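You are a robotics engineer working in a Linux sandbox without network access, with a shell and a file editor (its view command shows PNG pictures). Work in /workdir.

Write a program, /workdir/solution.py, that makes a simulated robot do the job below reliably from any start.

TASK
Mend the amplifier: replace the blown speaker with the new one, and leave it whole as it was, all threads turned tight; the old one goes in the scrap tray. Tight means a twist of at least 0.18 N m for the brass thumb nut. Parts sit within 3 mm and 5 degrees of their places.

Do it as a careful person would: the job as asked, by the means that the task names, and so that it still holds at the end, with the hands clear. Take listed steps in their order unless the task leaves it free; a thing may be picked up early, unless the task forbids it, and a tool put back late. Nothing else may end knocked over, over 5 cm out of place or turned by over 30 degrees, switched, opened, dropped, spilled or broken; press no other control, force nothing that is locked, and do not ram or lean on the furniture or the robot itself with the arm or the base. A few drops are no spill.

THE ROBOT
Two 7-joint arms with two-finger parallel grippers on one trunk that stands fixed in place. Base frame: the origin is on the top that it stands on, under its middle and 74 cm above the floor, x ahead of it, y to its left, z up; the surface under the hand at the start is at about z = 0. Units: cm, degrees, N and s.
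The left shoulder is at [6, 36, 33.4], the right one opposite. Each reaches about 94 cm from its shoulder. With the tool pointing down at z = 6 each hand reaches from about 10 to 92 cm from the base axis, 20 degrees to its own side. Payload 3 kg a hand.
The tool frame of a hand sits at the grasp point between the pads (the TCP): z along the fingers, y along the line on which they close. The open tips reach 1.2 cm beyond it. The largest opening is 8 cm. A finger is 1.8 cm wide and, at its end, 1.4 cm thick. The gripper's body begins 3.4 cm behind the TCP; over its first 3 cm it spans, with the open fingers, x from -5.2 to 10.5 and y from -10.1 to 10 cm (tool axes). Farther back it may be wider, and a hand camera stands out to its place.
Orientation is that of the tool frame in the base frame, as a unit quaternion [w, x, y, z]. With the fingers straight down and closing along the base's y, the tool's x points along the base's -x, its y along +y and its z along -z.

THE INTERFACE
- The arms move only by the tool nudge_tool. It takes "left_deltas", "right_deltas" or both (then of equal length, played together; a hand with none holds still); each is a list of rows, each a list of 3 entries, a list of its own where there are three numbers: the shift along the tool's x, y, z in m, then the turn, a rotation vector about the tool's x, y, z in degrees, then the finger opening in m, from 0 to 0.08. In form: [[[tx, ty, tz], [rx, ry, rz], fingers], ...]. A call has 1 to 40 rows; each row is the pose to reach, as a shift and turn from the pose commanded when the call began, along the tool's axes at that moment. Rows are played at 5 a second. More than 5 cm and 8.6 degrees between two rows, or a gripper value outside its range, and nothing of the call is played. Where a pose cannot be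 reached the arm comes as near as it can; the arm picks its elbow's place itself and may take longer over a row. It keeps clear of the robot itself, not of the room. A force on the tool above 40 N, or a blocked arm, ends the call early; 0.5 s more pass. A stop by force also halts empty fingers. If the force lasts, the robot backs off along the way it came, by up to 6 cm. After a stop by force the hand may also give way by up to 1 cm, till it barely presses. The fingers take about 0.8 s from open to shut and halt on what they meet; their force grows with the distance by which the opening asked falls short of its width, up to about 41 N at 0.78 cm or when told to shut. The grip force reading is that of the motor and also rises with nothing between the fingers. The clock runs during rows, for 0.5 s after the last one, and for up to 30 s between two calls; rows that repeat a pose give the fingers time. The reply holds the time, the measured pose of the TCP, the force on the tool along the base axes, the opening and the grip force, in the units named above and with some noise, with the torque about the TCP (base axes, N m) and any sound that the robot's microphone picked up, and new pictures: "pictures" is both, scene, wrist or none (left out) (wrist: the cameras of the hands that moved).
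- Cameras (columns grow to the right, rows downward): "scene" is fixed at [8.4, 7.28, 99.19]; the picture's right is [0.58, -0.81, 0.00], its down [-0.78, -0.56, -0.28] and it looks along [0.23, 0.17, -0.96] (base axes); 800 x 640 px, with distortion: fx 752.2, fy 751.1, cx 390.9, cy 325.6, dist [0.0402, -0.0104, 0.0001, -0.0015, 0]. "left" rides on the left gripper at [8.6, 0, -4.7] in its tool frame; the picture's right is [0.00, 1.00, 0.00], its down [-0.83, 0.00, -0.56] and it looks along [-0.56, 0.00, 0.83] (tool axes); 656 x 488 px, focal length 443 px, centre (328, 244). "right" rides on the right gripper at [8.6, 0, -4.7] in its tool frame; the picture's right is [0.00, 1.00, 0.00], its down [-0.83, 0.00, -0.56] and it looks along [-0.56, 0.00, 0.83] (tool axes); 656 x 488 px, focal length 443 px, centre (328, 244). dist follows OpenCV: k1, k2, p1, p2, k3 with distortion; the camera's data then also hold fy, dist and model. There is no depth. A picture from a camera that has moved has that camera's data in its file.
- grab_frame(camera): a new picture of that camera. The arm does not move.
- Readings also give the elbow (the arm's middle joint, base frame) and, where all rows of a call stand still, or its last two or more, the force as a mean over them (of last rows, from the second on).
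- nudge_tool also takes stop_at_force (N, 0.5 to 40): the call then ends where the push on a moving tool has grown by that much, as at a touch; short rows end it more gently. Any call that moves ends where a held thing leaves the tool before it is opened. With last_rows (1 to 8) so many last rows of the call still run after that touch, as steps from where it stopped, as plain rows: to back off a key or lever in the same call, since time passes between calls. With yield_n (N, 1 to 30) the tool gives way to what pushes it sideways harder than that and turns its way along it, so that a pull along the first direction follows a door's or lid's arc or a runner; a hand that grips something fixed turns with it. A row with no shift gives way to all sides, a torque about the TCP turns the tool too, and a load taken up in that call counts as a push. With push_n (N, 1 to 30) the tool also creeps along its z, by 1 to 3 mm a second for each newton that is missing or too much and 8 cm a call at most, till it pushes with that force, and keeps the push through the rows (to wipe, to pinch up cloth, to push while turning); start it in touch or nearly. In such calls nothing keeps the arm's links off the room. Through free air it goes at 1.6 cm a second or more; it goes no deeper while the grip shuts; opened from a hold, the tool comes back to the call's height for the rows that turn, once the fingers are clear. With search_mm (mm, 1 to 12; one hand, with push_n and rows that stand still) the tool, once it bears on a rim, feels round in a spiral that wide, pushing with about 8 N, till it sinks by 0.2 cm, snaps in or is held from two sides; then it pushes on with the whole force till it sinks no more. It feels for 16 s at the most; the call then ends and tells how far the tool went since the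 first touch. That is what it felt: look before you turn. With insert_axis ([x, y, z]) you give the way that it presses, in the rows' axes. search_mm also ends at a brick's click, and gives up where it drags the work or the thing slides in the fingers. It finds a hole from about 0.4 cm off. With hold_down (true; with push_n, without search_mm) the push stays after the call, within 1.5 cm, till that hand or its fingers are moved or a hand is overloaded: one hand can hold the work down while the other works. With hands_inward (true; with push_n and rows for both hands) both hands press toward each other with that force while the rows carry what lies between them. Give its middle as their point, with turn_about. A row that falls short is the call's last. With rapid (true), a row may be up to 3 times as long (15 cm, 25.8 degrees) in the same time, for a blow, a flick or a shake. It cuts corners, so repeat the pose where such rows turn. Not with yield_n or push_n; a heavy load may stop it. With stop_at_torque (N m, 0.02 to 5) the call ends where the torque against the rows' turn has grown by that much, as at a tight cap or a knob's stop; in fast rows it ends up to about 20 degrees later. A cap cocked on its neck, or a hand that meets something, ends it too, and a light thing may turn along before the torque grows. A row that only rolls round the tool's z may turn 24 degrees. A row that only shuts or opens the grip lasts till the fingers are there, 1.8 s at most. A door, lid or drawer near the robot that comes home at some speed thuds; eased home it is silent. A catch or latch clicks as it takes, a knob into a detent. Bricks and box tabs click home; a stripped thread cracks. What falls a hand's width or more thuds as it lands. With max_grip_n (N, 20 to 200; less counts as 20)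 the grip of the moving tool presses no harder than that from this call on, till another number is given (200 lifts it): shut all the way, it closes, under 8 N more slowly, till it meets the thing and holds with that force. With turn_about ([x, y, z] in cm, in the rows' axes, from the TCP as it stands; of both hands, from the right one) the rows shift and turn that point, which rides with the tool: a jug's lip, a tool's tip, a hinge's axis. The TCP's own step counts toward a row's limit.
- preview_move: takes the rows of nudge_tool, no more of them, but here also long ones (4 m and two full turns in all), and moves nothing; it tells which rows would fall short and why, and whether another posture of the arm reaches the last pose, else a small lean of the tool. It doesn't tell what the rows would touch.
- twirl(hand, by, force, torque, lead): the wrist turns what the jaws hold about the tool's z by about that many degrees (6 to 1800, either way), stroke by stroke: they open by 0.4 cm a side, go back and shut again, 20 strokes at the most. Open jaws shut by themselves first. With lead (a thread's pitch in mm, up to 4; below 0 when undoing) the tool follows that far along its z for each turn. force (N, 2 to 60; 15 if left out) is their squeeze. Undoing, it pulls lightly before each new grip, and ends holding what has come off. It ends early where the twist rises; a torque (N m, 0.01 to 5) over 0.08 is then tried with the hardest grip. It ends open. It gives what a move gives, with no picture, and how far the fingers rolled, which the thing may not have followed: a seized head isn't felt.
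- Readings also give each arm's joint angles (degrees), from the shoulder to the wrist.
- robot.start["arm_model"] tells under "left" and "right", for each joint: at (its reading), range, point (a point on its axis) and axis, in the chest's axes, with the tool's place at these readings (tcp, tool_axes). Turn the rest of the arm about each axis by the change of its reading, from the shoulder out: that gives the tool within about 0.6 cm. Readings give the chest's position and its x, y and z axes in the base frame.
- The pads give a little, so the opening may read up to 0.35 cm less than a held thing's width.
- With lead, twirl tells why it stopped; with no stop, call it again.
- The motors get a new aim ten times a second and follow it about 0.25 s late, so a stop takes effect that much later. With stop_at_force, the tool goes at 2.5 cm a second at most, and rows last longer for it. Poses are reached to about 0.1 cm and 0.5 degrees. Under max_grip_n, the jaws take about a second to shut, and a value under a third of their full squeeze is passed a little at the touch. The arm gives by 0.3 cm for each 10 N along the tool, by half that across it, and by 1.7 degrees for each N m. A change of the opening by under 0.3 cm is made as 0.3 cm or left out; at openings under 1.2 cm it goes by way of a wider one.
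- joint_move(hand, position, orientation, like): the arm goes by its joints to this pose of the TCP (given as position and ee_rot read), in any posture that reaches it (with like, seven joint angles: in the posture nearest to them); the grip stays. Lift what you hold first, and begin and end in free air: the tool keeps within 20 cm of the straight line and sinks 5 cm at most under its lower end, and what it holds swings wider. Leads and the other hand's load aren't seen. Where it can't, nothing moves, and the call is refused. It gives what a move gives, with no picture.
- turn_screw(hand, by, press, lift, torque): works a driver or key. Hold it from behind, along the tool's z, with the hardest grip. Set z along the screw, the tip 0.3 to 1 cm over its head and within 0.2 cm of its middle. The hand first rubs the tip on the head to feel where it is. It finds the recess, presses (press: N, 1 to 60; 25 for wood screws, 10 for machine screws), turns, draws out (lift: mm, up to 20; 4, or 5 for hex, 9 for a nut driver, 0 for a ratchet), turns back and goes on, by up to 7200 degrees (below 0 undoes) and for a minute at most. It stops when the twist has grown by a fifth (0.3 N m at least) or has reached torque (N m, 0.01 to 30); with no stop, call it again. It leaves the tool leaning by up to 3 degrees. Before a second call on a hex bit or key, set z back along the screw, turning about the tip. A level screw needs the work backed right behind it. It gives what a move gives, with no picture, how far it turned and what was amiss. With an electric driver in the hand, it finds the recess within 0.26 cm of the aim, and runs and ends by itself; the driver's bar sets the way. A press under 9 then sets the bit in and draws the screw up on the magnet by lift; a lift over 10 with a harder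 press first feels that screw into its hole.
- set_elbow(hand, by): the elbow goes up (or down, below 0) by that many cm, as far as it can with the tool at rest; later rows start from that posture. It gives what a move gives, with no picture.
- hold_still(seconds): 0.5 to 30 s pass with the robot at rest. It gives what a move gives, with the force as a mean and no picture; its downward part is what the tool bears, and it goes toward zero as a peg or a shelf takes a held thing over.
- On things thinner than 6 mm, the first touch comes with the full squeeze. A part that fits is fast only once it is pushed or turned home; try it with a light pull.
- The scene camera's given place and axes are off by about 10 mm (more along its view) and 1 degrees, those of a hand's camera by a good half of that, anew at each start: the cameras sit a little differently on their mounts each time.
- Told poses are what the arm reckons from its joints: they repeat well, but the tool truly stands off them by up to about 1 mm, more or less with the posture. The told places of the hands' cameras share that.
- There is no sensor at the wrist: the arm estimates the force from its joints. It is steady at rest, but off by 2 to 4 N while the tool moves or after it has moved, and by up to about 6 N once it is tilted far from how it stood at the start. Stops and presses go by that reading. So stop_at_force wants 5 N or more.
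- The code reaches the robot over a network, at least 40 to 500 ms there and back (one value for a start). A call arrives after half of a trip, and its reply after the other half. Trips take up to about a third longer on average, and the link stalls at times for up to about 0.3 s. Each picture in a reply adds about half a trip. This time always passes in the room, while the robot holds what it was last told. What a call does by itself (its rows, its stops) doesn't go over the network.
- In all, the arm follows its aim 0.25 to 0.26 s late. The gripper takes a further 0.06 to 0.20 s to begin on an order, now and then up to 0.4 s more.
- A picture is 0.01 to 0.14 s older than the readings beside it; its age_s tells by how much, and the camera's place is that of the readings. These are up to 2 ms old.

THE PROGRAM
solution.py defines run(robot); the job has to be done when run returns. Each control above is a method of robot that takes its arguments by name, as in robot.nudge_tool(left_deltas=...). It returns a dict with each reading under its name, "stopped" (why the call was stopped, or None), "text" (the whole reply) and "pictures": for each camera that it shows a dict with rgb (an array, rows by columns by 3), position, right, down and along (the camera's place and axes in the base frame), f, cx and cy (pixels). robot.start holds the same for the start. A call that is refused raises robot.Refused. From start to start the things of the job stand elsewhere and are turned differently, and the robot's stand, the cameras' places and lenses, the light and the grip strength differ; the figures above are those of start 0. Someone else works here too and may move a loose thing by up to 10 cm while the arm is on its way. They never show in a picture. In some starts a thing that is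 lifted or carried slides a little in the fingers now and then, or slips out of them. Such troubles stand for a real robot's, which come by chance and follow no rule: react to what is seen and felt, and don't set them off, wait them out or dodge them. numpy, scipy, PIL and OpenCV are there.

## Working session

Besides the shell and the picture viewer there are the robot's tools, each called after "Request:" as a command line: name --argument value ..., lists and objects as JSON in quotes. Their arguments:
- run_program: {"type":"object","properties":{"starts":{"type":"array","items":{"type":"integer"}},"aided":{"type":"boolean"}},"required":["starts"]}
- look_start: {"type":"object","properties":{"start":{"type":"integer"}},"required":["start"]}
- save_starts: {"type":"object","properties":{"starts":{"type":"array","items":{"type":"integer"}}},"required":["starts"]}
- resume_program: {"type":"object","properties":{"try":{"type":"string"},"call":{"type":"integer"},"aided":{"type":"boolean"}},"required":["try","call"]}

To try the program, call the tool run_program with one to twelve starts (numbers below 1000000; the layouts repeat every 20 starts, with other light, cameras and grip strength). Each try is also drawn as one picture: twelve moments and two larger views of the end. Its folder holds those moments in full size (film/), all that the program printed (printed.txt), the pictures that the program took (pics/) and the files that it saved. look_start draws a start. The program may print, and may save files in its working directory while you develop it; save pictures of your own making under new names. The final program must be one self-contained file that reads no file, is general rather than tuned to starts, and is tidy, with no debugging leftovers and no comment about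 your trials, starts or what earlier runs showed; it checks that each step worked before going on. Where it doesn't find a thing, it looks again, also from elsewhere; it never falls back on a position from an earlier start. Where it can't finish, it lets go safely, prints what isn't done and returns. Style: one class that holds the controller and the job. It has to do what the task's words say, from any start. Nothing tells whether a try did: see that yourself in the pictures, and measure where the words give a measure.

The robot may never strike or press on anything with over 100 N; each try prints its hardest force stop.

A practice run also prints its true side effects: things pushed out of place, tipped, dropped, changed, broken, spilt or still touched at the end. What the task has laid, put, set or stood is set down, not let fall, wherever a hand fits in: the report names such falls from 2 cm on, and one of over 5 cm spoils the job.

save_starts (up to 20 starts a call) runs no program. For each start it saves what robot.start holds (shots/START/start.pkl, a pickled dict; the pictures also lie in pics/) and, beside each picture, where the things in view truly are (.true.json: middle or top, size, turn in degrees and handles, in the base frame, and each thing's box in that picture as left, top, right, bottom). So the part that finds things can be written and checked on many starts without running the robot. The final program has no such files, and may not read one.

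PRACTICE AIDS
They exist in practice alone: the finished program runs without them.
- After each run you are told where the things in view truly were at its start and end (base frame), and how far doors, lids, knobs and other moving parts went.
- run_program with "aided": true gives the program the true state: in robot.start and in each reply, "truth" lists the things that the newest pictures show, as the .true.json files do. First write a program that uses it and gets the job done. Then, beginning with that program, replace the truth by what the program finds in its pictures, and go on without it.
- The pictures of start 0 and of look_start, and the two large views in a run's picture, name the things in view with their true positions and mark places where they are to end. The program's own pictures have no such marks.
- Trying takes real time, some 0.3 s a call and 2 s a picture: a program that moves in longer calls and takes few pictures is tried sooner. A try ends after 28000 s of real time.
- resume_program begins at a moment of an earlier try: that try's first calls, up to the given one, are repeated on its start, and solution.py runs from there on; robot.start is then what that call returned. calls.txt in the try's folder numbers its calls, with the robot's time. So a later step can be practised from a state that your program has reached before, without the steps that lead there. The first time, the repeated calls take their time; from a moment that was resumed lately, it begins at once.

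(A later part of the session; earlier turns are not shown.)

```bash
cd /workdir; sed -n 480,960p main.py
```

```text
    def map_board(self, view):
        """Notes, on a 1 cm grid round the cabinet, where the board is bare but for the new speaker."""
        grid = np.array([[(x, y, 0) for y in range(-40, 41)] for x in range(-40, 41)])
        bare = self.is_green(view, self.apply(self.cabinet.pose, grid))
        bare = cv2.morphologyEx(bare.astype(np.uint8), cv2.MORPH_OPEN, np.ones((3, 3), np.uint8))
        if self.board is not None:
            bare |= self.board.bare
        if not bare.any():
            raise LookupError('the work board was not seen')
        whole = cv2.fillConvexPoly(bare.copy(), cv2.convexHull(cv2.findNonZero(bare)), 1)
        bare |= whole & (np.linalg.norm(self.apply(self.cabinet.pose, grid) - self.new.pose[:3, 3], axis=-1) < 9)
        self.board = SimpleNamespace(bare=bare, away=cv2.distanceTransform(1 - whole, cv2.DIST_L2, 3),
                                     pose=self.upright(self.cabinet.pose) @ self.frame(-40.5, -40.5))
        self.front = np.percentile(self.apply(self.cabinet.pose, grid[bare > 0])[:, 0], 99)

    def off_board(self, points):
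        return self.sample(self.board.away, self.apply(np.linalg.inv(self.board.pose), points)[..., 1::-1])[0]

    def in_cabinet(self, points):
        return (abs(self.apply(np.linalg.inv(self.cabinet.pose), points)[..., :2] - (2, 0)) < (8.5, 11)).all(-1)

    def ground(self, points):
        """The height of what lies below each point: the cabinet's floor, the tray's, the table or the board."""
        in_tray = (abs(self.apply(np.linalg.inv(self.tray.pose), points)[..., :2]) < 7.5).all(-1)
        return self.level + np.select([self.in_cabinet(points), in_tray, self.off_board(points) > 1.5],
                                      [FLOOR, TRAY_FLOOR, -BOARD])

    # ------------------------------------------------------------------ controller

    @property
    def level(self):
        """The height of the work board, as the working arm reckons it."""
        return self.levels.get(self.hand, BOARD)

    def read(self, name):
        return self.reading[f'{self.hand}_{name}']

    def tool(self):
        w, x, y, z = self.read('ee_rot')
        return self.frame(*self.read('position'), *Rotation.from_quat([x, y, z, w]).as_rotvec(degrees=True))

    def shoulder(self, hand=None):
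        return np.add(self.robot.start['arm_model'][hand or self.hand]['point'][0], self.robot.start['chest position'])

    def side(self):
        return 1 if self.hand == 'left' else -1

    def bearing(self, position):
        dx, dy, _ = position - self.shoulder()
        return np.degrees(np.arctan2(dy, dx))

    def middle_yaw(self, position):
        """The tool's heading there when the wrist is in the middle of its range."""
        return self.bearing(position) + self.side() * (WRIST_MIDDLE + self.swing[self.hand])

    def roll_of(self, pose):
        """How far the wrist is from the middle of its range at this pose of the tool."""
        return self.wrap(self.heading(pose) - self.middle_yaw(pose[:3, 3]))

    def rolled(self):
        """How far the wrist is from the middle of its range now."""
        return self.side() * (self.read('joint angles')[6] - WRIST_MIDDLE)

    def range_to(self, pose, hand=None):
        return np.linalg.norm((pose[:3, 3] - self.shoulder(hand))[:2])

    def other_hand(self):
        return 'left' if self.hand == 'right' else 'right'

    def play(self, rows, **options):
        """Plays rows of (shift, turn, opening); True if they ran to their end."""
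        deltas = [[[float(v) / 100 for v in shift], [float(v) for v in turn], opening / 100]
                  for shift, turn, opening in rows]
        self.reading = self.robot.nudge_tool(**{f'{self.hand}_deltas': deltas}, **options)
        self.opening[self.hand] = rows[-1][2]
        if self.held is not None and self.read('finger_gap') < self.held.width - 0.6:
            part, self.held = self.held, None
            part.pose = self.on_board(self.tool() @ self.grip)
            raise LookupError(f'the {part.name} slipped out of the fingers')
        return not self.reading['stopped']

    def jaws(self, opening, **options):
        self.play([((0, 0, 0), (0, 0, 0), opening)], **options)

    def snapshot(self):
        self.jaws(self.opening[self.hand], pictures='wrist')
        self.idle_force = self.read('contact_force')[2]
        return self.view_of(self.reading['pictures'][self.hand], self.tool(), self.read('finger_gap'))

    def load(self):
        """How much harder the tool is pulled down than in free air, where the last picture was taken."""
        return self.idle_force - self.read('contact_force')[2]

    def leg(self, start, roll, goal, step):
        """The poses on the straight way to a goal, turning the way that the wrist allows from its roll at the start."""
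        turn = self.middle_yaw(goal[:3, 3]) - self.middle_yaw(start[:3, 3]) - roll
        turn += self.wrap(self.heading(goal) - self.heading(start) - turn)
        lean = Rotation.from_matrix((self.frame(rz=turn) @ start)[:3, :3].T @ goal[:3, :3]).as_rotvec(degrees=True)
        shift = (goal - start)[:3, 3]
        count = int(max(np.linalg.norm(shift) / step, (abs(turn) + np.linalg.norm(lean)) / 8)) + 1
        for part in np.arange(1, count + 1) / count:
            pose = self.frame(rz=part * turn) @ start @ self.frame(0, 0, 0, *(part * lean))
            pose[:3, 3] = start[:3, 3] + part * shift
            yield pose

    def move(self, goal, step=3.0, via=(), **options):
        """Moves the tool to a pose, by so many cm a row; True unless stopped."""
        path, roll = [self.tool()], self.rolled()
        for pose in (*via, goal):
            path += self.leg(path[-1], roll, pose, step)
            roll = self.roll_of(pose)
        for first in range(0, len(path) - 1, 40):
            steps = [np.linalg.inv(path[first]) @ pose for pose in path[first + 1:first + 41]]
            rows = [(each[:3, 3], Rotation.from_matrix(each[:3, :3]).as_rotvec(degrees=True), self.opening[self.hand])
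                    for each in steps]
            if not self.play(rows, **options):
                return False
        return True

    def raised(self, pose, height):
        return self.frame(z=height) @ pose

    def aloft(self, tool):
        """A pose of the tool, raised if need be till the fingers and what they hold clear everything on the board."""
        if self.held is None:
            room = tool[2, 3] - TIP - 1.8
        else:
            foot = self.apply(tool @ self.grip, self.held.outline[:, [0, 1, 3]])[:, 2].min()
            room = foot - (1.8 if self.held.magnet else 0.9)
        lack = self.level + HIGHEST - room
        return self.raised(tool, lack) if lack > 0.5 else tool

    def travel(self, goal, detour=()):
        """Goes up, across above everything on the board, and down to a pose in free air; after a bump, warily."""
        start, options = self.tool(), {'stop_at_force': 15} if self.wary else {}
        up, *via, over = (self.aloft(pose) for pose in (start, *detour, goal))
        step = 3.0 if self.held is None else 4.0
        if not ((up is start or self.move(up, **options)) and self.move(over, step, via, **options)):
            self.wary = True
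            raise LookupError('the arm was stopped on its way')
        if self.is_twisted():
            self.set_posture(0)
            self.move(over, **options)
        if over is not goal and self.feel(goal, 12) > 0.5:
            raise LookupError('the arm could not go down')

    def feel(self, goal, force, overshoot=0.0):
        """Moves slowly up or down to a pose while the way is free; returns how far short the tool ends.

        With an overshoot, a touch is expected at the pose, and the tool creeps up to so far past it.
        """
        for _ in range(4):
            before = self.tool()[2, 3]
            free = self.move(self.raised(goal, -overshoot), 0.14 if overshoot else 0.4, stop_at_force=force)
            short = (self.tool()[2, 3] - goal[2, 3]) * np.sign(before - goal[2, 3])
            if free or short < 0.15 or abs(before - self.tool()[2, 3]) < 0.08:
                break
        return short

    def roll(self, angle, opening, sink=0.0, pace=22, **options):
        """Sets the jaws and then rolls the tool, clockwise as seen from above, sinking by so much."""
        count = int(abs(angle) / pace) + 1
        rows = [((0, 0, sink * k / count), (0, 0, angle * k / count), opening) for k in range(count + 1)]
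        return self.play(rows, **options)

    def rise(self, height=REST_HEIGHT):
        if self.tool()[2, 3] < height:
            self.move(self.raised(self.tool(), height - self.tool()[2, 3]))

    def set_posture(self, swing):
        """High above the work, puts the elbow straight up, or swings it inward by this angle."""
        self.rise()
        position = self.tool()[:3, 3]
        x, y, z, w = Rotation.from_matrix(self.downward(position, self.bearing(position))[:3, :3]).as_quat()
        like = [-self.side() * self.bearing(position) - 0.95 * swing, -20 - 0.85 * swing, 0.75 * swing,
                self.read('joint angles')[3], 0.7 * swing, 80, -0.6 * swing]
        try:
            self.reading = self.robot.joint_move(hand=self.hand, position=position.tolist(),
                                                 orientation=[w, x, y, z], like=[float(a) for a in like])
            self.swing[self.hand] = swing
        except self.robot.Refused as refusal:
            print(f'The arm keeps its posture: {refusal}')

    def is_twisted(self):
        """Whether the upper arm has turned round, as it may near the shoulder; a loaded arm puts up with more."""
        return not self.swing[self.hand] and abs(self.read('joint angles')[2]) > (80 if self.held is None else 145)

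    def keep_swing(self):
        """Lowers a swung elbow that has crept up again."""
        excess = self.read('elbow')[2] - self.shoulder()[2] - 22
        if self.swing[self.hand] and excess > 2:
            self.reading = self.robot.set_elbow(hand=self.hand, by=-float(excess))

    def rest(self):
        """Takes the hand up and out to its own side; False if it doesn't get there."""
        self.rise()
        position = (self.shoulder()[0] + 34, self.cabinet.pose[1, 3] + 42 * self.side(), REST_HEIGHT)
        self.move(self.downward(position, 0))
        self.set_posture(0)
        return np.linalg.norm(self.tool()[:3, 3] - position) < 8

    def make_way_for(self, hand):
        if hand != self.hand and not any(self.rest() for _ in range(3)):
            raise RuntimeError(f'the {self.hand} arm cannot get out of the way')
        self.hand = hand

    def use(self, hand):
        """Makes this hand the working one; each arm reckons the cabinet's place a little differently."""
        changed = hand != self.hand
        self.make_way_for(hand)
        if hand not in self.mount:
            self.calibrate()
        elif changed:
            self.find(self.cabinet)

    # ------------------------------------------------------------------ planning

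    def hands_for(self, pose):
        """The hand that works best at a place, and the other one."""
        return sorted(('left', 'right'), key=lambda hand: max(3 * (self.range_to(pose, hand) - 68),
                                                              45 - self.range_to(pose, hand)))

    def obstacles(self, without):
        things = [self.cabinet, self.tray, self.bar, self.old, self.new, *self.nuts]
        points = [self.apply(thing.pose, thing.body[:, :3]) for thing in things
                  if thing is not without and thing.pose is not None]
        studs = self.apply(self.cabinet.pose, [(0, y, STUD_TOP) for y in (-STUD_Y, STUD_Y)])
        if self.is_nut(without):
            studs = studs[np.linalg.norm(studs[:, :2] - without.pose[:2, 3], axis=1) > 0.8]
        return np.vstack([*points, studs])

    def crowding(self, tool, obstacles, opening):
        """0 if the hand has room at this pose, and more than CROWDED if it would touch something."""
        x, y, z = self.apply(np.linalg.inv(tool), obstacles).T
        box, *blocks = (np.max([near - x, x - far, abs(y) - side], axis=0)[z < -depth].min(initial=9)
                        for near, far, side, depth in (HAND_BOX, *HAND_BLOCKS))
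        fingers = np.maximum(abs(x) - 1.05, abs(y) - opening / 2 - 1.5 - 0.3 * (TIP - z))[z < TIP].min(initial=9)
        return sum(10 * max(0, 0.5 - room) + np.clip(1.0 - spare, 0, 1.5)
                   for room, spare in ((min(blocks) - 0.2, box - 0.3), (fingers, fingers)))

    def strain(self, tool, obstacles=NOWHERE, opening=0.0):
        """How unfit a pose of the tool is: 0 if it is in easy reach and the hand has room."""
        reach = np.linalg.norm(self.apply(tool, (0, 0, -FLANGE)) - self.shoulder())
        cost = max(0, 35 - reach) / 3 + max(0, reach - 78) + max(0, abs(self.roll_of(tool)) - ROLL_RANGE)
        cost += max(0, CRAMPED - self.range_to(tool, self.other_hand())) / 3
        corners = self.apply(tool, HAND_CORNERS)
        cost += max(0, np.minimum(corners[:, 0] - self.front - 1, 30 - corners[:, 2]).max())
        cost += 10 * max(0, self.level + 0.6 - self.apply(tool, BLOCK_CORNERS)[:, 2].min())
        return cost + self.crowding(tool, obstacles, opening)

    def grasp(self, part, pose, turn, lean=0.0, shift=0.0, lift=0.0):
        """The tool's pose for gripping a part; a leaning hand stays higher, as a corner of its fingers dips."""
        dip = 0.9 * abs(np.sin(np.radians(lean))) - TIP * (1 - np.cos(np.radians(lean)))
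        return pose @ self.downward((0, shift, part.rise + dip + lift), turn, lean)

    def best_grasp(self, part, goal=None, grips=((0, 0, 0),)):
        """The way to grip a part that suits both where it lies and where it is to go."""
        obstacles = self.obstacles(part)
        poses = [part.pose] if goal is None or not part.period else [part.pose, goal]

        def cost(way):
            _, lean, shift, lift = way
            return abs(lean) / 100 + abs(shift) / 10 + lift / 2 + sum(
                self.strain(tool, obstacles, part.open) + (self.roll_of(tool) / 200) ** 2 + 8 * tool[2, 1] ** 2
                for tool in (self.grasp(part, pose, *way) for pose in poses))

        return self.grasp(part, part.pose, *min(((turn, *grip) for turn in part.turns for grip in grips), key=cost))

    def free_place(self, part, taken=NOWHERE, reserved=NOWHERE):
        """A bare place on the board, near the part's own, where the hand has room to set it down.

        The part keeps away from taken and from reserved points, the hand only from taken ones.
        """
        rim = np.c_[part.sketch[:, :2] + 0.4 * part.sketch[:, 4:6], np.zeros(len(part.sketch))]
        obstacles = np.vstack([self.obstacles(part), taken])
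        avoided = np.vstack([obstacles, reserved])[:, :2]
        best, lowest = None, np.inf
        for x, y in np.argwhere(self.board.bare):
            for yaw in (0, 90) if part is self.bar else (0,):
                local = self.frame(x + 0.5, y + 0.5, rz=yaw)
                pose = self.board.pose @ local
                cost = np.linalg.norm((pose - part.pose)[:2, 3]) / 10
                if cost > lowest or not self.sample(self.board.bare, self.apply(local, rim)[:, 1::-1])[0].all():
                    continue
                if np.linalg.norm(self.apply(pose, rim)[:, None, :2] - avoided, axis=2).min() < 0.8:
                    continue
                for turn in (90, 270) if part is self.bar else range(0, 360, 30):
                    tool = self.grasp(part, pose, turn)
                    total = cost + self.strain(tool, obstacles, part.open) + abs(self.roll_of(tool)) / 300
                    if total < lowest:
                        best, lowest = pose, total
        if best is None:
            self.map_board(self.look(self.cabinet.pose[:3, 3], 50, [self.heading(self.tool()) + 75]))
            raise LookupError(f'no room was seen on the board for the {part.name}')
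        return best

    def viewpoint(self, target, distance, yaw, lean):
        """The tool's pose from which the hand camera looks at a point."""
        tool = self.downward((0, 0, 0), yaw, lean)
        along = self.apply(tool @ self.frame(ry=-CAMERA_LEAN), UP)
        tool[:3, 3] = target - distance * along - self.apply(tool, CAMERA_AT)
        return tool

    def look(self, target, distance, yaws=range(0, 360, 30), lean=CAMERA_LEAN):
        """Takes a picture of a point, from the easiest of the given headings."""
        roll = self.roll_of(self.tool())
        options = [(self.viewpoint(target, distance, yaw, each), abs(each - lean) / 30)
                   for yaw in yaws for each in (0, 17, CAMERA_LEAN)]
        self.travel(min(options, key=lambda o: self.strain(o[0]) + o[1] + abs(self.roll_of(o[0]) - roll) / 200)[0])
        return self.snapshot()

    # ------------------------------------------------------------------ finding things

    def calibrate(self):
        """Finds how this hand's camera sits on its mount, from pictures of the cabinet from several sides."""
        self.mount[self.hand] = np.zeros(6)
        sightings = []
        for roll, lean, distance in ((-45, 34, 44), (-45, 34, 25), (-125, 0, 25), (-45, 17, 28), (45, 0, 26),
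                                     (130, 0, 34), (130, 17, 25)):
            middle = self.apply(self.cabinet.pose, (2, 0, HIGHEST))
            view = self.look(middle, distance, [self.middle_yaw(middle) - self.side() * roll], lean)
            fit = self.spot(view, self.cabinet, self.upright(self.cabinet.pose), 2.9, 4, UNCALIBRATED)
            if fit is None:
                sightings = []
                self.find(self.cabinet)
                continue
            sightings += fit.edges
            self.solve_mount(sightings)
        if len(sightings) < 4:
            del self.mount[self.hand]
            raise LookupError('the cabinet was seen from too few sides')

    def solve_mount(self, sightings):
        guess = self.upright(self.cabinet.pose)

        def residuals(values):
            mount, pose = self.frame(*values[:6]), guess @ self.frame(*values[6:9], rz=values[9])
            misses = [self.misses(edges, pose, edges.view.told @ mount) for edges in sightings]
            return np.r_[0.25 * self.soften(np.concatenate(misses), 2.5) * 2.5, values[:6] / 0.6,
                         (pose[2, 3] - BOARD) / 0.2]

        values = least_squares(residuals, np.r_[self.mount[self.hand], np.zeros(4)], max_nfev=60).x
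        self.mount[self.hand] = values[:6]
        self.cabinet.pose = guess @ self.frame(*values[6:9], rz=values[9])
        self.levels[self.hand] = self.cabinet.pose[2, 3]

    def find(self, thing, turn=180):
        """Looks for a thing at its last known place, then over the board and all round; returns the picture."""
        last = self.on_board(self.cabinet.pose if thing.pose is None else thing.pose)
        to_middle = (self.cabinet.pose - last)[:2, 3]
        self.rise(20)
        views = []
        for distance, shift in ((34, (0, 0)), (42, (8, 10)), (42, (8, -10)), (46, to_middle), (40, (-10, 0)),
                                (40, (0, 18)), (40, (0, -18)), (28, (0, 0)), (34, to_middle)):
            guess = self.frame(*shift) @ last
            views.append(self.look(guess[:3, 3], distance))
            if thing is self.bar:
                if self.spot_bar(views, last[:3, 3]):
                    return views[-1]
                continue
            for shape in thing.shapes:
                vars(thing).update(shape)
                if self.spot(views[-1], thing, guess, 30, 45 if thing is self.cabinet else turn):
                    return views[-1]
            if thing.magnet and self.spot_leaning(views[-1], thing, guess):
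                return views[-1]
        raise RuntimeError(f'the {thing.name} was not found')

    def survey(self):
        """Finds the cabinet, the tray and room on the board."""
        guess = self.board_in_scene()
        places = ([] if guess is None else [guess]) + [np.array([35, y, BOARD]) for y in (0, 30, -30)]
        whole = SimpleNamespace(**vars(self.cabinet))
        whole.sketch = np.vstack([whole.sketch, self.moved(self.bar.sketch[::2], lift=BAR_LEVEL)])
        for place in places:
            self.cabinet.pose = self.frame(*place)
            looker, self.hand = self.hands_for(self.cabinet.pose)
            self.make_way_for(looker)
            self.rise()
            if self.spot(self.look(place, 48, [0]), whole, self.frame(*place), 20, 180, UNCALIBRATED):
                break
        else:
            raise RuntimeError('the amplifier was not found')
        self.cabinet.pose = whole.pose
        self.worker, other = self.hands_for(whole.pose)
        self.hand = other
        self.use(self.worker)
        view = self.look(self.apply(self.cabinet.pose, (2, 0, 0)), 50, [self.heading(self.cabinet.pose)])
        for thing in (self.tray, self.new):
            if not self.spot(view, thing, self.upright(self.cabinet.pose), 36, thing.period / 2):
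                self.find(thing, thing.period / 2)
        self.map_board(view)
        self.rest()
        for part in (self.old, self.bar, *self.nuts):
            part.pose, part.located = self.seat(part), True
        self.new.located = False

    def seat(self, part):
        """Where a part belongs in the cabinet."""
        if self.is_nut(part):
            return self.cabinet.pose @ self.frame(0, part.stud, NUT_LEVEL)
        return self.cabinet.pose @ self.frame(z=BAR_LEVEL if part is self.bar else FLOOR)

    def misfit(self, part):
        """How far a part is from its seat: sideways, in height, turned and tilted."""
        error = np.linalg.inv(self.seat(part)) @ part.pose
        turn = self.wrap(self.heading(error), 180 if part is self.bar else 360) if part.period else 0
        return np.array([np.hypot(*error[:2, 3]), abs(error[2, 3]), abs(turn), self.tilt(error)])

    def is_seated(self, part):
        return (self.misfit(part) < (0.25, 0.3, 3.5, 4)).all()

    def is_scrapped(self):
        return (abs((np.linalg.inv(self.tray.pose) @ self.old.pose)[:3, 3]) < (2.6, 2.6, 1.2)).all()

    # ------------------------------------------------------------------ handling parts

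    def resting(self, part):
        """The part's pose, upright and on the surface that it evidently stands on, unless it leans."""
        if self.tilt(part.pose) > LEANING:
            return part.pose
        pose = self.upright(part.pose)
        levels = np.array([self.level, self.ground(pose[:3, 3]), self.seat(part)[2, 3]])
        if abs(levels - pose[2, 3]).min() < 0.3:
            pose[2, 3] = levels[abs(levels - pose[2, 3]).argmin()]
        return pose

    def approach(self, part, goal):
        """Brings the open hand above a part and sees that it is there; returns the pose to grip it in."""
        expected, tool = part.pose, self.best_grasp(part, goal)
        view = self.hover(part, tool)
        if not self.spot(view, part, expected, 1.5, 10) or np.linalg.norm((part.pose - expected)[:3, 3]) > 1.0:
            raise LookupError(f'the {part.name} is not where it was')
        part.pose = self.resting(part)
        return part.pose @ np.linalg.inv(expected) @ tool

    def hover(self, part, tool):
        self.opening[self.hand], part.located = part.open, False
        self.travel(self.raised(tool, HOVER))
        return self.snapshot()

    def take(self, part, tool):
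        """Lowers the open fingers round a part, shuts them and lifts it."""
        part.located = False
        if self.feel(tool, 8) < 0.65:
            self.jaws(part.squeeze)
            if abs(self.read('finger_gap') - part.width) < 0.3:
                if not self.lift(part):
                    raise LookupError(f'the {part.name} is stuck')
                return
            self.jaws(part.open)
        self.move(self.raised(self.tool(), HOVER))
        raise LookupError(f'the fingers missed the {part.name}')

    def lift(self, part):
        """Lifts the part that the fingers have shut on clear of where it was; False if it doesn't come alone."""
        start = self.tool()
        self.held, self.grip = part, np.linalg.inv(start) @ part.pose
        height = np.clip((self.aloft(start) - start)[2, 3], 1.0, 2.8)
        if self.feel(self.raised(start, height), 14) < 0.5 and self.load() < 9:
            return True
        self.feel(start, 14)
        self.release()
        return False

    def locate(self, part):
        """Turns to the hand that is to take a part, and looks for the part unless it is known where it lies."""
        if part is not self.new:
            self.use(self.worker)
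        elif not self.in_cabinet(part.pose[:3, 3]):
            self.use(self.hands_for(part.pose)[0])
        if not part.located:
            self.find(part)
            if self.in_cabinet(part.pose[:3, 3]):
                self.spot_cabinet(self.find(self.cabinet))
                self.cabinet.pose = self.on_board(self.cabinet.pose)
        part.pose = self.resting(part)

    def lies_low(self, part):
        """Whether a part is a nut that has fallen down into the cabinet."""
```

```bash
cd /workdir; sed -n 960,1433p main.py
```

```text
        """Whether a part is a nut that has fallen down into the cabinet."""
        return self.is_nut(part) and self.in_cabinet(part.pose[:3, 3]) and part.pose[2, 3] < self.level + MAGNET_TOP

    def is_buried(self, nut):
        """Whether a loose nut lies down in the cabinet, or doesn't show at all, as when the bar hides it."""
        if nut.on_stud or self.held is nut:
            return False
        try:
            self.locate(nut)
        except RuntimeError:
            return True
        return self.lies_low(nut)

    def has_room(self, part, tool):
        return self.strain(tool, self.obstacles(part), part.open) < CROWDED

    def is_hemmed_in(self, part):
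        """Whether an upright hand can't take a part as it lies, or tip it over where it stands."""
        if self.tilt(part.pose) > LEANING or part.toppled and part.pose[2, 3] > self.level + 0.8:
            return True
        if part.magnet:
            return self.range_to(part.pose) < CRAMPED and not self.in_cabinet(part.pose[:3, 3])
        return not self.has_room(part, self.best_grasp(part))

    def pick(self, part, goal):
        if self.held is part:
            return
        self.locate(part)
        if self.is_nut(part) and (self.misfit(part)[:2] < (0.5, 1.2)).all():
            return self.unscrew(part)
        if self.is_hemmed_in(part):
            self.draw_out(part)
            self.locate(part)
        if part.toppled:
            self.drag(part)
            raise LookupError(f'the {part.name} stood on its narrow side')
        if part.magnet and self.range_to(goal) < CRAMPED:
            self.set_posture(SWING)
        self.take(part, self.approach(part, goal))

    def draw_out(self, part):
        """Moves an awkwardly lying part to a free place."""
        leans = self.tilt(part.pose) > LEANING
        tool = self.best_grasp(part, None, [(34, 0, 0)] if part.magnet and not leans else part.awkward_grips)
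        in_pocket = self.lies_low(part) and np.linalg.norm(self.way_to_pocket(part)) < 0.7
        if not (part.magnet or leans or in_pocket or self.has_room(part, tool)):
            self.drag(part)
            raise LookupError(f'the {part.name} lay where the fingers could not take it')
        self.hover(part, tool)
        self.take(part, tool)
        self.park(part)
        if part is self.new and leans:
            self.find(part)

    def way_out(self, part, obstacles):
        """The shift that gives a part most room; one that stands on its narrow side goes broadside if it can."""
        def cost(shift):
            path = part.pose[:3, 3] + np.outer((0, 0.25, 0.5, 0.75, 1), shift)
            gaps = np.linalg.norm(path[:, None, :2] - obstacles[:, :2], axis=-1).min(1)
            askew = abs(shift @ part.pose[:3, 1]) / np.linalg.norm(shift) if part.toppled else 0
            end = self.frame(*shift) @ part.pose
            strain = min(self.strain(self.grasp(part, end, turn, *grip), obstacles, part.open)
                         for turn in part.turns for grip in part.awkward_grips[:3])
            rubbing = np.maximum(0, min(1.3, gaps[0]) - gaps).sum()
            return 40 * rubbing + 20 * askew + strain + np.linalg.norm(path[-1] - part.place[:3, 3]) / 3

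        return min(np.vstack([self.circle(length, 0, 0, ANY, 16)[:, :3] for length in (2, 3.5)]), key=cost)

    def way_to_pocket(self, nut):
        """The next shift that takes a nut on the cabinet's floor round the stud's post to where it can be gripped."""
        x, y, _ = (np.linalg.inv(self.cabinet.pose) @ nut.pose)[:3, 3]
        to_x, to_y = POCKET if x > 1.5 else (2.4, LANE) if x > -3 and abs(y) > LANE - 0.75 else (-2.2, LANE)
        return self.cabinet.pose[:3, :3] @ (to_x - x, np.copysign(to_y, y) - y, 0)

    def drag(self, part):
        """Presses the shut fingertips on a part and drags it aside, which tips it if it stands on its narrow side."""
        obstacles = self.obstacles(part)
        shift = self.way_to_pocket(part) if self.lies_low(part) and not part.toppled else self.way_out(part, obstacles)
        top = self.apply(part.pose, part.outline[:, 2].max() * UP)
        span = np.linspace(-1, 1, 7) * (0.5 if part.toppled else 1.0)

        def plan(yaw, lean, x, y):
            dip = 0.9 * abs(np.sin(np.radians(lean)))
            tool = self.downward(top, yaw) @ self.frame(x, 1.6 * y, -dip, ry=lean) @ self.frame(z=-TIP)
            strain = max(self.strain(self.frame(*(share * shift)) @ tool, obstacles) for share in (0, 0.5, 1))
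            return 4 * x ** 2 + y ** 2 + abs(lean) / 7 + strain, tool

        yaws = self.heading(self.cabinet.pose) + np.arange(0, 360, 15)
        _, tool = min((plan(*way) for way in product(yaws, (0, 7, -7), span, span)), key=lambda each: each[0])
        self.opening[self.hand], part.located = 0.0, False
        self.travel(self.raised(tool, 1.0))
        push = max(1.0, 7 + self.read('contact_force')[2])
        if self.feel(tool, 5, 0.4) < 0.5:
            self.move(self.frame(*shift) @ self.tool(), 0.2, push_n=push)
        self.move(self.raised(self.tool(), HOVER))

    def turn_over(self, nut):
        """Rocks the held nut onto its rim and on to its other face, up on the scrapped speaker where there is room."""
        self.find(self.old)
        nut.place = stand = self.raised(self.resting(self.old), MAGNET_TOP)
        self.park(nut)
        self.set_posture(0)
        obstacles, nut.located = self.obstacles(nut), False

        def round_middle(yaw, lean, height, depth):
            return self.downward(stand[:3, 3] + height * UP, yaw, lean) @ self.frame(z=-depth)

        yaws = self.bearing(stand[:3, 3]) - self.side() * np.arange(110, 170, 10)
        yaw = min(yaws, key=lambda yaw: self.strain(round_middle(yaw, 60, 1.35, 1.05), obstacles, nut.open))
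        self.travel(round_middle(yaw, 0, HOVER, 0))
        for lean, height, depth in ((60, 0.6, 1.05), (35, 1.285, 0.6)):
            before, after = round_middle(yaw, -23, height, depth), round_middle(yaw, lean, 1.35, depth)
            self.move(self.raised(before, 1.5))
            self.take(nut, before)
            self.move(self.raised(after, 2.5))
            if self.feel(after, 6, 0.15) > 0.4:
                raise LookupError('the hand could not rock the nut')
            self.held = None
            self.jaws(nut.open)
        self.move(self.raised(self.tool(), HOVER))

    def release(self):
        """Opens the fingers, rises and returns a picture of the part."""
        part, self.held = self.held, None
        part.pose = self.tool() @ self.grip
        self.jaws(self.read('finger_gap') + 1.2)
        self.move(self.raised(self.tool(), HOVER), 1.5)
        return self.snapshot()

    def bring(self, goal):
        """Takes the held part to a pose. Over the open cabinet the bar goes lengthwise, and a nut along the bar."""
        start, detour = self.tool() @ self.grip, []
        if self.in_cabinet(start[:3, 3]) != self.in_cabinet(goal[:3, 3]):
            if self.held is self.bar:
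                way = (np.linalg.inv(goal) @ start)[:2, 3]
                turn = self.wrap(np.degrees(np.arctan2(-way[0], way[1])), 180)
                detour = [self.frame(*pose[:3, 3], rz=self.heading(goal) + turn) for pose in (start, goal)]
            elif self.is_nut(self.held):
                outside, inside = sorted((start, goal), key=lambda pose: self.in_cabinet(pose[:3, 3]))
                gate = self.apply(self.cabinet.pose, (0, np.copysign(14, (outside - self.cabinet.pose)[1, 3]), 0))
                detour = [self.frame(*gate, rz=self.heading(inside))]
        self.travel(goal @ np.linalg.inv(self.grip), [pose @ np.linalg.inv(self.grip) for pose in detour])

    def carry(self, goal):
        """Brings the held part to a pose and looks how it lies in the fingers; returns the picture."""
        part = self.held
        self.bring(goal)
        view = self.snapshot()
        if not self.measure_grip(view):
            self.park(part)
            raise LookupError(f'the {part.name} did not lie in the fingers as it should')
        return view

    def park(self, part):
        """Lowers the held part onto its place outside the cabinet till it stands, and lets go."""
        if part.place is None:
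            part.place = self.free_place(part)
        obstacles = self.obstacles(part)

        def cost(pose):
            tool = pose @ np.linalg.inv(self.grip)
            return self.strain(tool, obstacles, part.open) + abs(self.roll_of(tool) - self.rolled()) / 300

        goal = min((part.place @ self.frame(rz=turn) for turn in range(0, 360, 180 if part is self.bar else 10)),
                   key=cost)
        try:
            self.set_down(goal)
        except LookupError:
            if self.held is part:
                part.place = self.free_place(part, self.apply(goal, part.outline[:, :3]))
            raise
        if not self.spot(self.release(), part, goal, 1.5, 10):
            self.find(part)

    def set_down(self, goal):
        self.bring(self.raised(goal, 3.5))
        slack = 0.8 if self.measure_grip(self.snapshot()) else 2.5
        tool = goal @ np.linalg.inv(self.grip)
        self.feel(self.raised(tool, 1.0), 7)
        if self.feel(tool, 7, 0.6) > slack:
            raise LookupError(f'something is in the way of the {self.held.name}')

    def line_up(self, part, height):
        """Holds a part above its seat and measures both, in one picture if it can; returns the tool's goal."""
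        if not self.spot_cabinet(self.carry(self.raised(self.turned_seat(part), height))):
            self.find(self.cabinet)
            self.spot_cabinet(self.carry(self.raised(self.turned_seat(part), height)))
        return self.turned_seat(part) @ np.linalg.inv(self.grip)

    def sits(self, part, view):
        """Whether a part is on its seat, by this picture or else by one from farther off."""
        if not (self.spot_cabinet(view) and self.spot(view, part, self.seat(part), 1.5, 10)):
            if not self.spot(self.find(self.cabinet), part, self.seat(part), 1.5, 10):
                return False
        return self.is_seated(part)

    def turned_seat(self, part):
        """The held part's goal; a nut is turned so that the wrist has room to screw it on."""
        seat = self.upright(self.seat(part))
        if self.is_nut(part):
            seat = seat @ self.frame(rz=70 - self.roll_of(seat @ np.linalg.inv(self.grip)))
        return seat

    # ------------------------------------------------------------------ threads

    def thread_holds(self, nut):
        """Pulls lightly at the gripped nut to feel whether it is on the thread."""
        start, pulled = self.tool()[2, 3], 0
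        for pull in (0.3, 0.1, 0.1, 0.15, 0.15):
            pulled += pull
            self.play([((0, 0, -pull), (0, 0, 0), nut.squeeze)] * 2)
            if self.tool()[2, 3] - start > 0.2:
                return False
            if self.load() > 5:
                break
        self.play([((0, 0, pulled), (0, 0, 0), nut.squeeze)])
        return True

    def round_nut(self, nut, level, yaw):
        """The pose of the tool round a nut whose foot is at this level of its stud."""
        return self.downward(self.apply(self.cabinet.pose, (0, nut.stud, level + nut.rise)), yaw)

    def regrip(self, nut, level, roll):
        """Opens the fingers and rolls them round the nut to the start of a stroke."""
        self.roll(self.rolled() - roll, nut.open)
        if not self.move(self.round_nut(nut, level, self.heading(self.tool()))):
            raise LookupError('the hand was stopped at the nut')

    def reach_nut(self, nut):
        """Brings the open fingers round a nut on its stud; returns the level of the nut's foot."""
        self.use(self.worker)
        self.opening[self.hand] = nut.open
        for _ in range(3):
            yaw = self.middle_yaw(self.seat(nut)[:3, 3])
            self.travel(self.raised(self.round_nut(nut, NUT_LEVEL, yaw), 5))
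            view = self.snapshot()
            if self.spot_cabinet(view) and self.spot(view, nut, self.seat(nut), 0.8, 0) and self.misfit(nut)[0] < 0.5:
                level = np.clip((np.linalg.inv(self.cabinet.pose) @ nut.pose)[2, 3], NUT_LEVEL, THREAD_START)
                if self.feel(self.round_nut(nut, level, yaw), 8) < 0.35:
                    return level
            self.find(self.cabinet)
        raise LookupError('the fingers could not be brought round the nut')

    def unscrew(self, nut):
        level = self.reach_nut(nut)
        for _ in range(16):
            self.regrip(nut, level, -STROKE / 2)
            self.roll(-STROKE, nut.squeeze, -PITCH * STROKE / 360)
            if abs(self.read('finger_gap') - nut.width) > 0.3:
                break
            if not self.thread_holds(nut):
                nut.pose = self.upright(self.tool() @ self.frame(z=nut.rise, ry=180))
                nut.on_stud = nut.located = False
                if self.lift(nut):
                    return
                nut.on_stud = True
                break
            level = min(THREAD_START, level + PITCH * STROKE / 360)
        self.jaws(nut.open)
        raise LookupError('the nut did not come off')

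    def thread_takes(self, nut, deeper=0.0):
        """Gives the nut half a turn on its stud; for a deeper try it is first turned back."""
        if deeper:
            self.roll(-180, nut.squeeze, deeper)
        self.roll(180, nut.squeeze, PITCH / 2)
        return self.thread_holds(nut)

    def start_on_stud(self, nut):
        """Slips the held nut over its stud and turns it till the thread has taken it."""
        for dx, dy in OFFSETS:
            tool = self.raised(self.line_up(nut, 2.2), THREAD_START - NUT_LEVEL) @ self.frame(dx, dy)
            if np.linalg.norm(self.grip[:3, 3] - nut.rise * UP) > 0.16:
                self.park(nut)
                raise LookupError('the nut has slid in the fingers')
            self.move(self.raised(tool, 1.3), 1.0)
            self.move(self.raised(tool, 0.65), 0.3)
            self.move(self.raised(tool, -0.08), 0.15)
            slipped_over = self.tool()[2, 3] - tool[2, 3] < 0.27
            if slipped_over and (self.thread_takes(nut) or self.thread_takes(nut, deeper=0.55)):
                self.held, nut.on_stud = None, True
                return
            self.feel(self.raised(tool, 1.6), 12)
            if slipped_over:
                self.turn_over(nut)
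                raise LookupError('the thread did not take the nut that way up')
        self.park(nut)
        self.find(self.cabinet)
        raise LookupError('the nut did not find its stud')

    def run_down(self, nut, level, angle):
        """Turns a nut on by one stroke, as long as it goes easily; returns the level that it has come to."""
        self.regrip(nut, level, STROKE / 2)
        sink = min(PITCH * angle / 360, level - NUT_LEVEL)
        return level - sink if self.roll(angle, nut.squeeze, sink, stop_at_torque=0.3) else NUT_LEVEL

    def twist(self, nut):
        """Turns the gripped nut on till it prises the jaws apart, and lets go; returns the twist that it bore."""
        narrowest = np.inf
        for _ in range(16):
            self.roll(4, nut.squeeze)
            narrowest = min(narrowest, self.read('finger_gap'))
            if narrowest < nut.width and self.read('finger_gap') > narrowest + 0.05:
                loaded = self.read('moment')[2]
                self.jaws(nut.open)
                return loaded - self.read('moment')[2]
        return 0.0

    def leave(self, nut):
        self.jaws(nut.open)
        self.move(self.raised(self.tool(), 4), 1.5)
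        nut.pose = self.seat(nut)

    # ------------------------------------------------------------------ the job

    def in_tray(self):
        return self.frame(*self.tray.pose[:2, 3], self.level + TRAY_FLOOR, rz=self.heading(self.old.pose))

    def plan_places(self):
        """Chooses where the bar and the nuts will wait; the bar comes last and leaves first."""
        taken = self.apply(self.in_tray(), self.old.body[:, :3])
        self.bar.place = self.free_place(self.bar, taken)
        fingers = self.box(-3.7, 3.7, 1.2, 0, 0, ANY, 0, 0.5)
        reserved = self.apply(self.bar.place, np.vstack([self.bar.body, fingers])[:, :3])
        for nut in self.nuts:
            nut.place = self.free_place(nut, taken, reserved)
            taken = np.vstack([taken, self.apply(nut.place, nut.body[:, :3])])

    def put_aside(self, part):
        """Takes a part to its waiting place, unless it has come to lie there."""
        if self.held is not part:
            self.locate(part)
            if not part.toppled and np.linalg.norm((part.pose - part.place)[:3, 3]) < 0.7:
                return
        self.pick(part, part.place)
        self.park(part)

    def take_off_nut(self, nut):
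        if nut.on_stud:
            self.unscrew(nut)
        if not self.is_buried(nut):
            self.put_aside(nut)

    def open_clamp(self):
        """Takes off the nuts and the bar; a nut that has fallen in is fetched once the bar is out of the way."""
        for nut in self.nuts:
            self.attempt(self.take_off_nut, nut)
        for part in (self.bar, *self.nuts):
            self.attempt(self.put_aside, part)

    def scrap_old(self):
        self.use(self.worker)
        self.find(self.tray)
        self.old.place = self.in_tray()
        self.pick(self.old, self.old.place)
        self.park(self.old)
        if not self.is_scrapped():
            raise LookupError('the blown speaker does not stand in the tray')

    def clear_seat(self):
        """Scraps the blown speaker; if it is lost outside the cabinet, the repair goes on and it is sought later."""
        try:
            self.attempt(self.scrap_old)
        except RuntimeError:
            if self.held is not None or self.in_cabinet(self.old.pose[:3, 3]):
                raise

    def fit_part(self, part):
        """Puts the new speaker on its seat, or the clamp bar over the studs."""
        self.pick(part, self.seat(part))
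        foot = FLOOR if part is self.new else BAR_LEVEL
        for dx, dy in OFFSETS[:8]:
            tool = self.line_up(part, HIGHEST + 2 - foot) @ self.frame(dx, dy)
            meeting = 1.0 if part is self.new else STUD_TOP - foot
            self.feel(self.raised(tool, meeting + 1.2), 10)
            self.keep_swing()
            self.move(self.raised(tool, meeting + 0.35), 0.3)
            if self.feel(tool, 11, 0.25) < 0.3:
                if not self.sits(part, self.release()):
                    raise LookupError(f'the {part.name} does not sit right')
                return
            self.feel(self.raised(tool, meeting + 1.2), 14)
        raise LookupError(f'the {part.name} does not go down')

    def fit_nut(self, nut):
        self.pick(nut, self.seat(nut))
        self.start_on_stud(nut)
        level = THREAD_START - PITCH / 2
        while level > NUT_LEVEL + 2 * PITCH:
            level = self.run_down(nut, level, STROKE)
        self.leave(nut)

    def fit_nuts(self):
        for nut in reversed(self.nuts):
            if self.is_buried(nut):
                self.open_clamp()
                self.attempt(self.fit_part, self.bar)
                raise LookupError('the clamp had to come off again for a fallen nut')
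            if not nut.on_stud:
                self.fit_nut(nut)

    def tighten_nut(self, nut):
        level = self.reach_nut(nut)
        for _ in range(12):
            level = self.run_down(nut, level, STROKE - 65)
            if level < NUT_LEVEL + 0.01 and self.twist(nut) > TIGHT:
                return self.leave(nut)
        self.leave(nut)
        raise LookupError('the nut did not come tight')

    def inspect(self):
        view = self.find(self.cabinet)
        for part in (self.new, *self.nuts):
            if not self.sits(part, view):
                raise LookupError(f'the {part.name} does not sit right')

    def check_tray(self):
        self.find(self.old)
        self.find(self.tray)
        if not self.is_scrapped():
            self.scrap_old()

    def attempt(self, step, *arguments):
        """Does a step, and does it again when something went amiss."""
        for _ in range(ATTEMPTS):
            try:
                return step(*arguments)
            except LookupError as trouble:
                print(f'{str(trouble).capitalize()}.')
        raise RuntimeError('a step failed again and again')

    def let_go(self):
        """Sets down what the hand holds, at its waiting place or else on whatever is below, and opens the hand."""
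        def put_down():
            if self.held is not None:
                self.park(self.held)

        with suppress(RuntimeError):
            self.attempt(put_down)
        if self.held is not None:
            self.held = None
            self.feel(self.raised(self.tool(), self.level - self.tool()[2, 3]), 7)
        self.jaws(min(8.0, self.read('finger_gap') + 1.1))

    def mend(self):
        first, second = self.nuts
        to_do = [
            ('find the amplifier', self.survey),
            ('find room for the parts', self.plan_places),
            ('take off the nuts and the clamp bar', self.open_clamp),
            ('take out the blown speaker', self.clear_seat),
            ('fit the new speaker', self.fit_part, self.new),
            ('fit the clamp bar', self.fit_part, self.bar),
            ('fit the nuts', self.fit_nuts),
            ('tighten the first nut', self.tighten_nut, first),
            ('tighten the second nut', self.tighten_nut, second),
            ('check the first nut', self.tighten_nut, first),
            ('check the second nut', self.tighten_nut, second),
            ('look over the amplifier', self.inspect),
            ('see that the blown speaker is in the tray', self.check_tray),
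        ]
        try:
            while to_do:
                self.attempt(*to_do[0][1:])
                to_do.pop(0)
            print('The amplifier is mended.')
        except (RuntimeError, self.robot.Refused) as trouble:
            print(f'Stopped: {trouble}. Not done: {"; ".join(step[0] for step in to_do)}.')
            self.let_go()
        self.rest()


def run(robot):
    AmplifierRepair(robot).mend()
```

```bash
cd /workdir; cat dev/t_rim2.py; cat dev/x_nutin.py dev/x_slip.py dev/wrap.py dev/build.sh; cat dev/lib.py | head -80; ls runs | tail -5; ls runs/052* | head
```

```text
from lib import *
from main import *
J=job()
V=views('052_start5'); v=load(J,V[sorted(V)[9]]); 
for k in sorted(V)[5:12]:
    v=load(J,V[k])
    if np.linalg.norm(v.camera[:3,3]-J.cabinet.pose[:3,3])>48 and J.new.pose is not None: break
J.new.pose=J.frame(28.2,42.5,0.9); J.map_board(v)
for run,n,p in (('052_start5',305,(35.2,14,2.1)),('052_start11',287,(33.7,26.9,2.1))):
    V=views(run); out=[]
    for k in [m for m in V if m>n][:9]:
        v=load(J,V[k]); nut=J.nuts[0]; vars(nut).update(nut.shapes[1]); g=J.on_board(nut.pose); t=time.time()
        r=J.search(v,nut,g,30,180,0.25); rank=[i for i,q in enumerate(r) if np.linalg.norm(q[:2,3]-p[:2])<0.6]; t1=time.time()-t
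        f=J.spot(v,nut,g,30,180)
        out.append('%s %s %.1f/%.1fs'%(rank[:1],f and '%.2f@%.1f'%(f.share,np.linalg.norm(nut.pose[:2,3]-p[:2])),t1,time.time()-t-t1))
    print(run,' | '.join(out))

def _fall(s, nut, x, y):
    s.attempt(s.pick, nut, s.seat(nut))
    goal = s.cabinet.pose @ s.frame(x, y, 7.0)
    goal = goal @ s.frame(rz=s.wrap((90 if y < 0 else 90) - s.heading(goal @ np.linalg.inv(s.grip))))
    s.attempt(lambda: (s.pick(nut, s.seat(nut)), s.bring(goal)))
    s._count = 0
    try: s.jaws(nut.squeeze)
    except LookupError: pass
def _mend(s):
    s.attempt(s.survey); s.attempt(s.plan_places)
    rng = np.random.default_rng(int(s.robot.start['right_position'][0] * 100))
    try:
        s.attempt(s.take_off_nut, s.nuts[0])
        s.attempt(s.unscrew, s.nuts[1]); s.attempt(s.put_aside, s.nuts[1])
        s.attempt(s.put_aside, s.bar)
        spots = [(-0.7, -9.0), (0.3, 9.0), (-3.5, -8.3), (-3.5, 8), (3, -8.3), (2.8, 7.5)]
        for k in rng.permutation(6)[:4]:
            nut = s.nuts[0]
            _fall(s, nut, *spots[k])
            s.attempt(s.open_clamp)
            print('   back', s.robot.n, _tr(s, 'nut'))
    except RuntimeError as e: print(e); s.let_go()
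    s.rest()
_Dev.mend = _mend

# slips on purpose: the jaws open at a given row after the lift
_play0 = _Dev.play; _lift0 = _Dev.lift; _find0 = _Dev.find
def _lift(s, part):
    if getattr(s, '_next', None) is not None and s._next[0] is part: s._count, s._next = s._next[1], None
    return _lift0(s, part)
def _play(s, rows, **o):
    n = getattr(s, '_count', None)
    if n is None or s.held is None: return _play0(s, rows, **o)
    if n >= len(rows): s._count -= len(rows); return _play0(s, rows, **o)
    s._count = None; sq = rows[-1][2]; part = s.held
    at = s.apply(s.tool(), rows[n][0])
    rows = [(a, b, c if k < n else part.width + 0.7) for k, (a, b, c) in enumerate(rows)][:n + 3]
    _play0(s, rows, **o); s._report = part.name.split()[-1][:3]
    print('slip at', at.round(1), end=' ')
    s.jaws(sq)
def _tr(s, key):
    key = dict(bar='clamp', nut='brass', spe=('blown', 'new s'))[key]
    return [(t['centre'], t['yaw'], t['tilt']) for t in s._truth if t['name'].startswith(key) and 'centre' in t]
_snap = _Dev.snapshot
def _snapshot(s):
    v = _snap(s); s._truth = s.reading.get('truth') or []
    if getattr(s, '_report', None): print('landed', _tr(s, s._report)); s._report = None
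    return v
_Dev.play, _Dev.lift, _Dev.snapshot = _play, _lift, _snapshot

# ---------------- development wrapper (not in the final file)
import pickle as _pk, time as _tm, traceback as _tb, zlib as _z
np.set_printoptions(precision=2, suppress=True, linewidth=200)
class _Spy:
    def __init__(s, r): s.r = r; s.start = r.start; s.Refused = r.Refused; s.log = []; s.n = 0; s.views = []
    def __getattr__(s, name):
        f = getattr(s.r, name)
        def g(**k):
            out = f(**k); s.n += 1
            extra = [l for l in out['text'].split('\n') if l and not l.startswith(('left_', 'right_', 'chest', 'clock'))]
            h = 'left' if 'left_deltas' in k or k.get('hand') == 'left' else 'right'
            o = {a: b for a, b in k.items() if 'deltas' not in a}
            if h + '_position' in out:
                s.log.append('%d t=%.1f %s %s n=%d %s p=%s F=%s M=%s gap=%s g=%s j=%s el=%s %s' % (s.n, out['clock'], h[0], name[:5], len(k.get(h + '_deltas', [])), o, out[h + '_position'], out[h + '_contact_force'], out[h + '_moment'], out[h + '_finger_gap'], out[h + '_grasp_force'], [round(j) for j in out[h + '_joint angles']], [round(e) for e in out[h + '_elbow']], ' | '.join(extra)[:400]))
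            return out
        return g
def _ps(T):
    if T is None: return 'None'
    return '%s%s' % (T[:3, 3], Rotation.from_matrix(T[:3, :3]).as_euler('xyz', degrees=True).round(1))
class _Dev(AmplifierRepair):
    def say(s, *a): s.robot.log.append('   # ' + ' '.join(str(x) for x in a))
    def snapshot(s):
        v = super().snapshot(); p = s.reading['pictures'][s.hand]
        s.robot.views.append(dict(n=s.robot.n, hand=s.hand, pic={k: x for k, x in p.items() if k != 'rgb'}, png=cv2.imencode('.jpg', p['rgb'], [1, 97, cv2.IMWRITE_JPEG_SAMPLING_FACTOR, cv2.IMWRITE_JPEG_SAMPLING_FACTOR_444])[1], tool=v.tool, gap=v.gap, mount=s.mount.get(s.hand, np.zeros(6)).copy(), held=s.held and s.held.name, grip=s.grip, level=s.level, truth=s.reading.get('truth'),
            poses={k: t.pose for k, t in dict(cab=s.cabinet, tray=s.tray, bar=s.bar, old=s.old, new=s.new, n0=s.nuts[0], n1=s.nuts[1]).items()}))
        if s.reading.get('truth'): s.say('truth', [(t['name'][:7], t['centre'], t['yaw'], t['tilt']) for t in s.reading['truth'] if 'centre' in t and t['name'][:5] in ('brass', 'clamp', 'blown', 'new s', 'pract')])
        return v
    def fit(s, *a):
        f = super().fit(*a); s._f = f; s._sh = getattr(s, '_sh', []) + ['%.2f/%d' % (f.share, sum(e.seen for e in f.edges))]; return f
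    def spot(s, view, thing, *a):
        s._sh = []; r = super().spot(view, thing, *a); s.say('spot', thing.name, bool(r), _ps(s._f.pose if not r else thing.pose), s._sh); return r
    def spot_bar(s, *a):
        s._sh = []; r = super().spot_bar(*a); s.say('spot_bar', r, s.bar.toppled, _ps(s.bar.pose), s._sh[1::2]); return r
    def spot_cabinet(s, view):
        s._sh = []; r = super().spot_cabinet(view); s.say('cab', r, _ps(s._f.pose), s._sh); return r
    def measure_grip(s, view):
        s._sh = []
        try: return super().measure_grip(view)
        finally: s.say('grip', s.held.name, _ps(s.grip @ s.frame(ry=180)), s._sh)
    def solve_mount(s, S):
        super().solve_mount(S); s.say('mount', s.mount[s.hand], _ps(s.cabinet.pose), [round(float(np.median(abs(s.misses(e, s.cabinet.pose, e.view.told @ s.frame(*s.mount[s.hand]))))), 2) for e in S])
    def misfit(s, part):
        r = super().misfit(part); s.say('misfit', part.name, r); return r
    def twist(s, *a):
        r = super().twist(*a); s.say('twist', r, s.read('finger_gap')); return r
    def attempt(s, step, *a):
        def logged(*a):
            s.say('STEP', step.__name__, s.robot.n)
            try: return step(*a)
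            except Exception as e: s.say('TROUBLE', repr(e)); print(s.robot.n, end=': '); raise
        return super().attempt(logged, *a)
def run(robot):
    spy = _Spy(robot); job = _Dev(spy); t = _tm.process_time()
    try:
        job.mend()
        _after(job)
    except Exception: print(_tb.format_exc()[-900:])
    finally:
        open('log.txt', 'w').write('\n'.join(spy.log)); _pk.dump(spy.views, open('views.pkl', 'wb')); print('cpu', round(_tm.process_time() - t))
def _after(job): pass
cd /workdir; cat main.py dev/wrap.py $1 > solution.py; python -c "import ast;ast.parse(open('solution.py').read())"; python -m pyflakes main.py 2>/dev/null
import sys, pickle, time; sys.path.insert(0,'/workdir')
import numpy as np, cv2
from types import SimpleNamespace as NS
from scipy.spatial.transform import Rotation as Rot
import main
np.set_printoptions(precision=2,suppress=True,linewidth=200)
def job(run=None):
    J=main.AmplifierRepair(NS(start=pickle.load(open('/workdir/shots/0/start.pkl','rb'))))
    if run: J.mount['right']=np.load(f'/workdir/out/mount_{run}.npy')
    return J
def view(J,run,n):
    p=pickle.load(open(f'/workdir/runs/{run}/v_{n}.pkl','rb')); q=p['q']
    T=np.eye(4); T[:3,:3]=Rot.from_quat([*q[1:],q[0]]).as_matrix(); T[:3,3]=p['tcp']
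    v=J.view_of(p,T,p.get('gap',8)); v.truth=p.get('truth'); return v
def show(J,T):
    e=Rot.from_matrix(T[:3,:3]).as_euler('xyz',degrees=True)
    return '%s %s'%(T[:3,3],e.round(1))
def draw(J,v,fits,thing=None,sc=1):
    im=np.clip(v.image,0,255).astype(np.uint8)
    if thing is not None: im[J.unhidden(v,thing)==0]//=2
    im=cv2.resize(im,None,fx=sc,fy=sc,interpolation=cv2.INTER_CUBIC)
    for th,T,*o in fits:
        P,cl=J.edge_points(v,th,o[0] if o else th.outline,T)
        for u in J.project(v,J.apply(T,P[cl]))*sc-0.5:
            if abs(u).max()<1e4: cv2.circle(im,(int(u[0]*16),int(u[1]*16)),20,(255,0,255),-1,cv2.LINE_AA,4)
    return im
def sheet(ims,cols,f='/workdir/out/a.jpg',sc=0.8):
    ims=[cv2.resize(i,None,fx=sc,fy=sc,interpolation=cv2.INTER_AREA) for i in ims]
    while len(ims)%cols: ims.append(0*ims[0])
    cv2.imwrite(f,np.vstack([np.hstack(ims[i:i+cols]) for i in range(0,len(ims),cols)])[...,::-1],[1,92])
def views(run):
    return {v['n']:v for v in pickle.load(open(f'/workdir/runs/{run}/views.pkl','rb'))}
def load(J,d):
    J.hand=d['hand']; J.mount[J.hand]=d['mount']; J.levels[J.hand]=d['level']
    p=dict(d['pic']); p['rgb']=cv2.imdecode(d['png'],1)
    T=dict(cab=J.cabinet,tray=J.tray,bar=J.bar,old=J.old,new=J.new,n0=J.nuts[0],n1=J.nuts[1])
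    for k,t in T.items(): t.pose=d['poses'][k]
    J.held=next((t for t in T.values() if t.name==d['held']),None); J.grip=d['grip']
    return J.view_of(p,d['tool'],d['gap'])
051_start128
051_start129
052_start11
052_start23
052_start5
runs/052_start11:
calls.txt
film
film.png
log.txt
pics
printed.txt
solution.py
views.pkl
```

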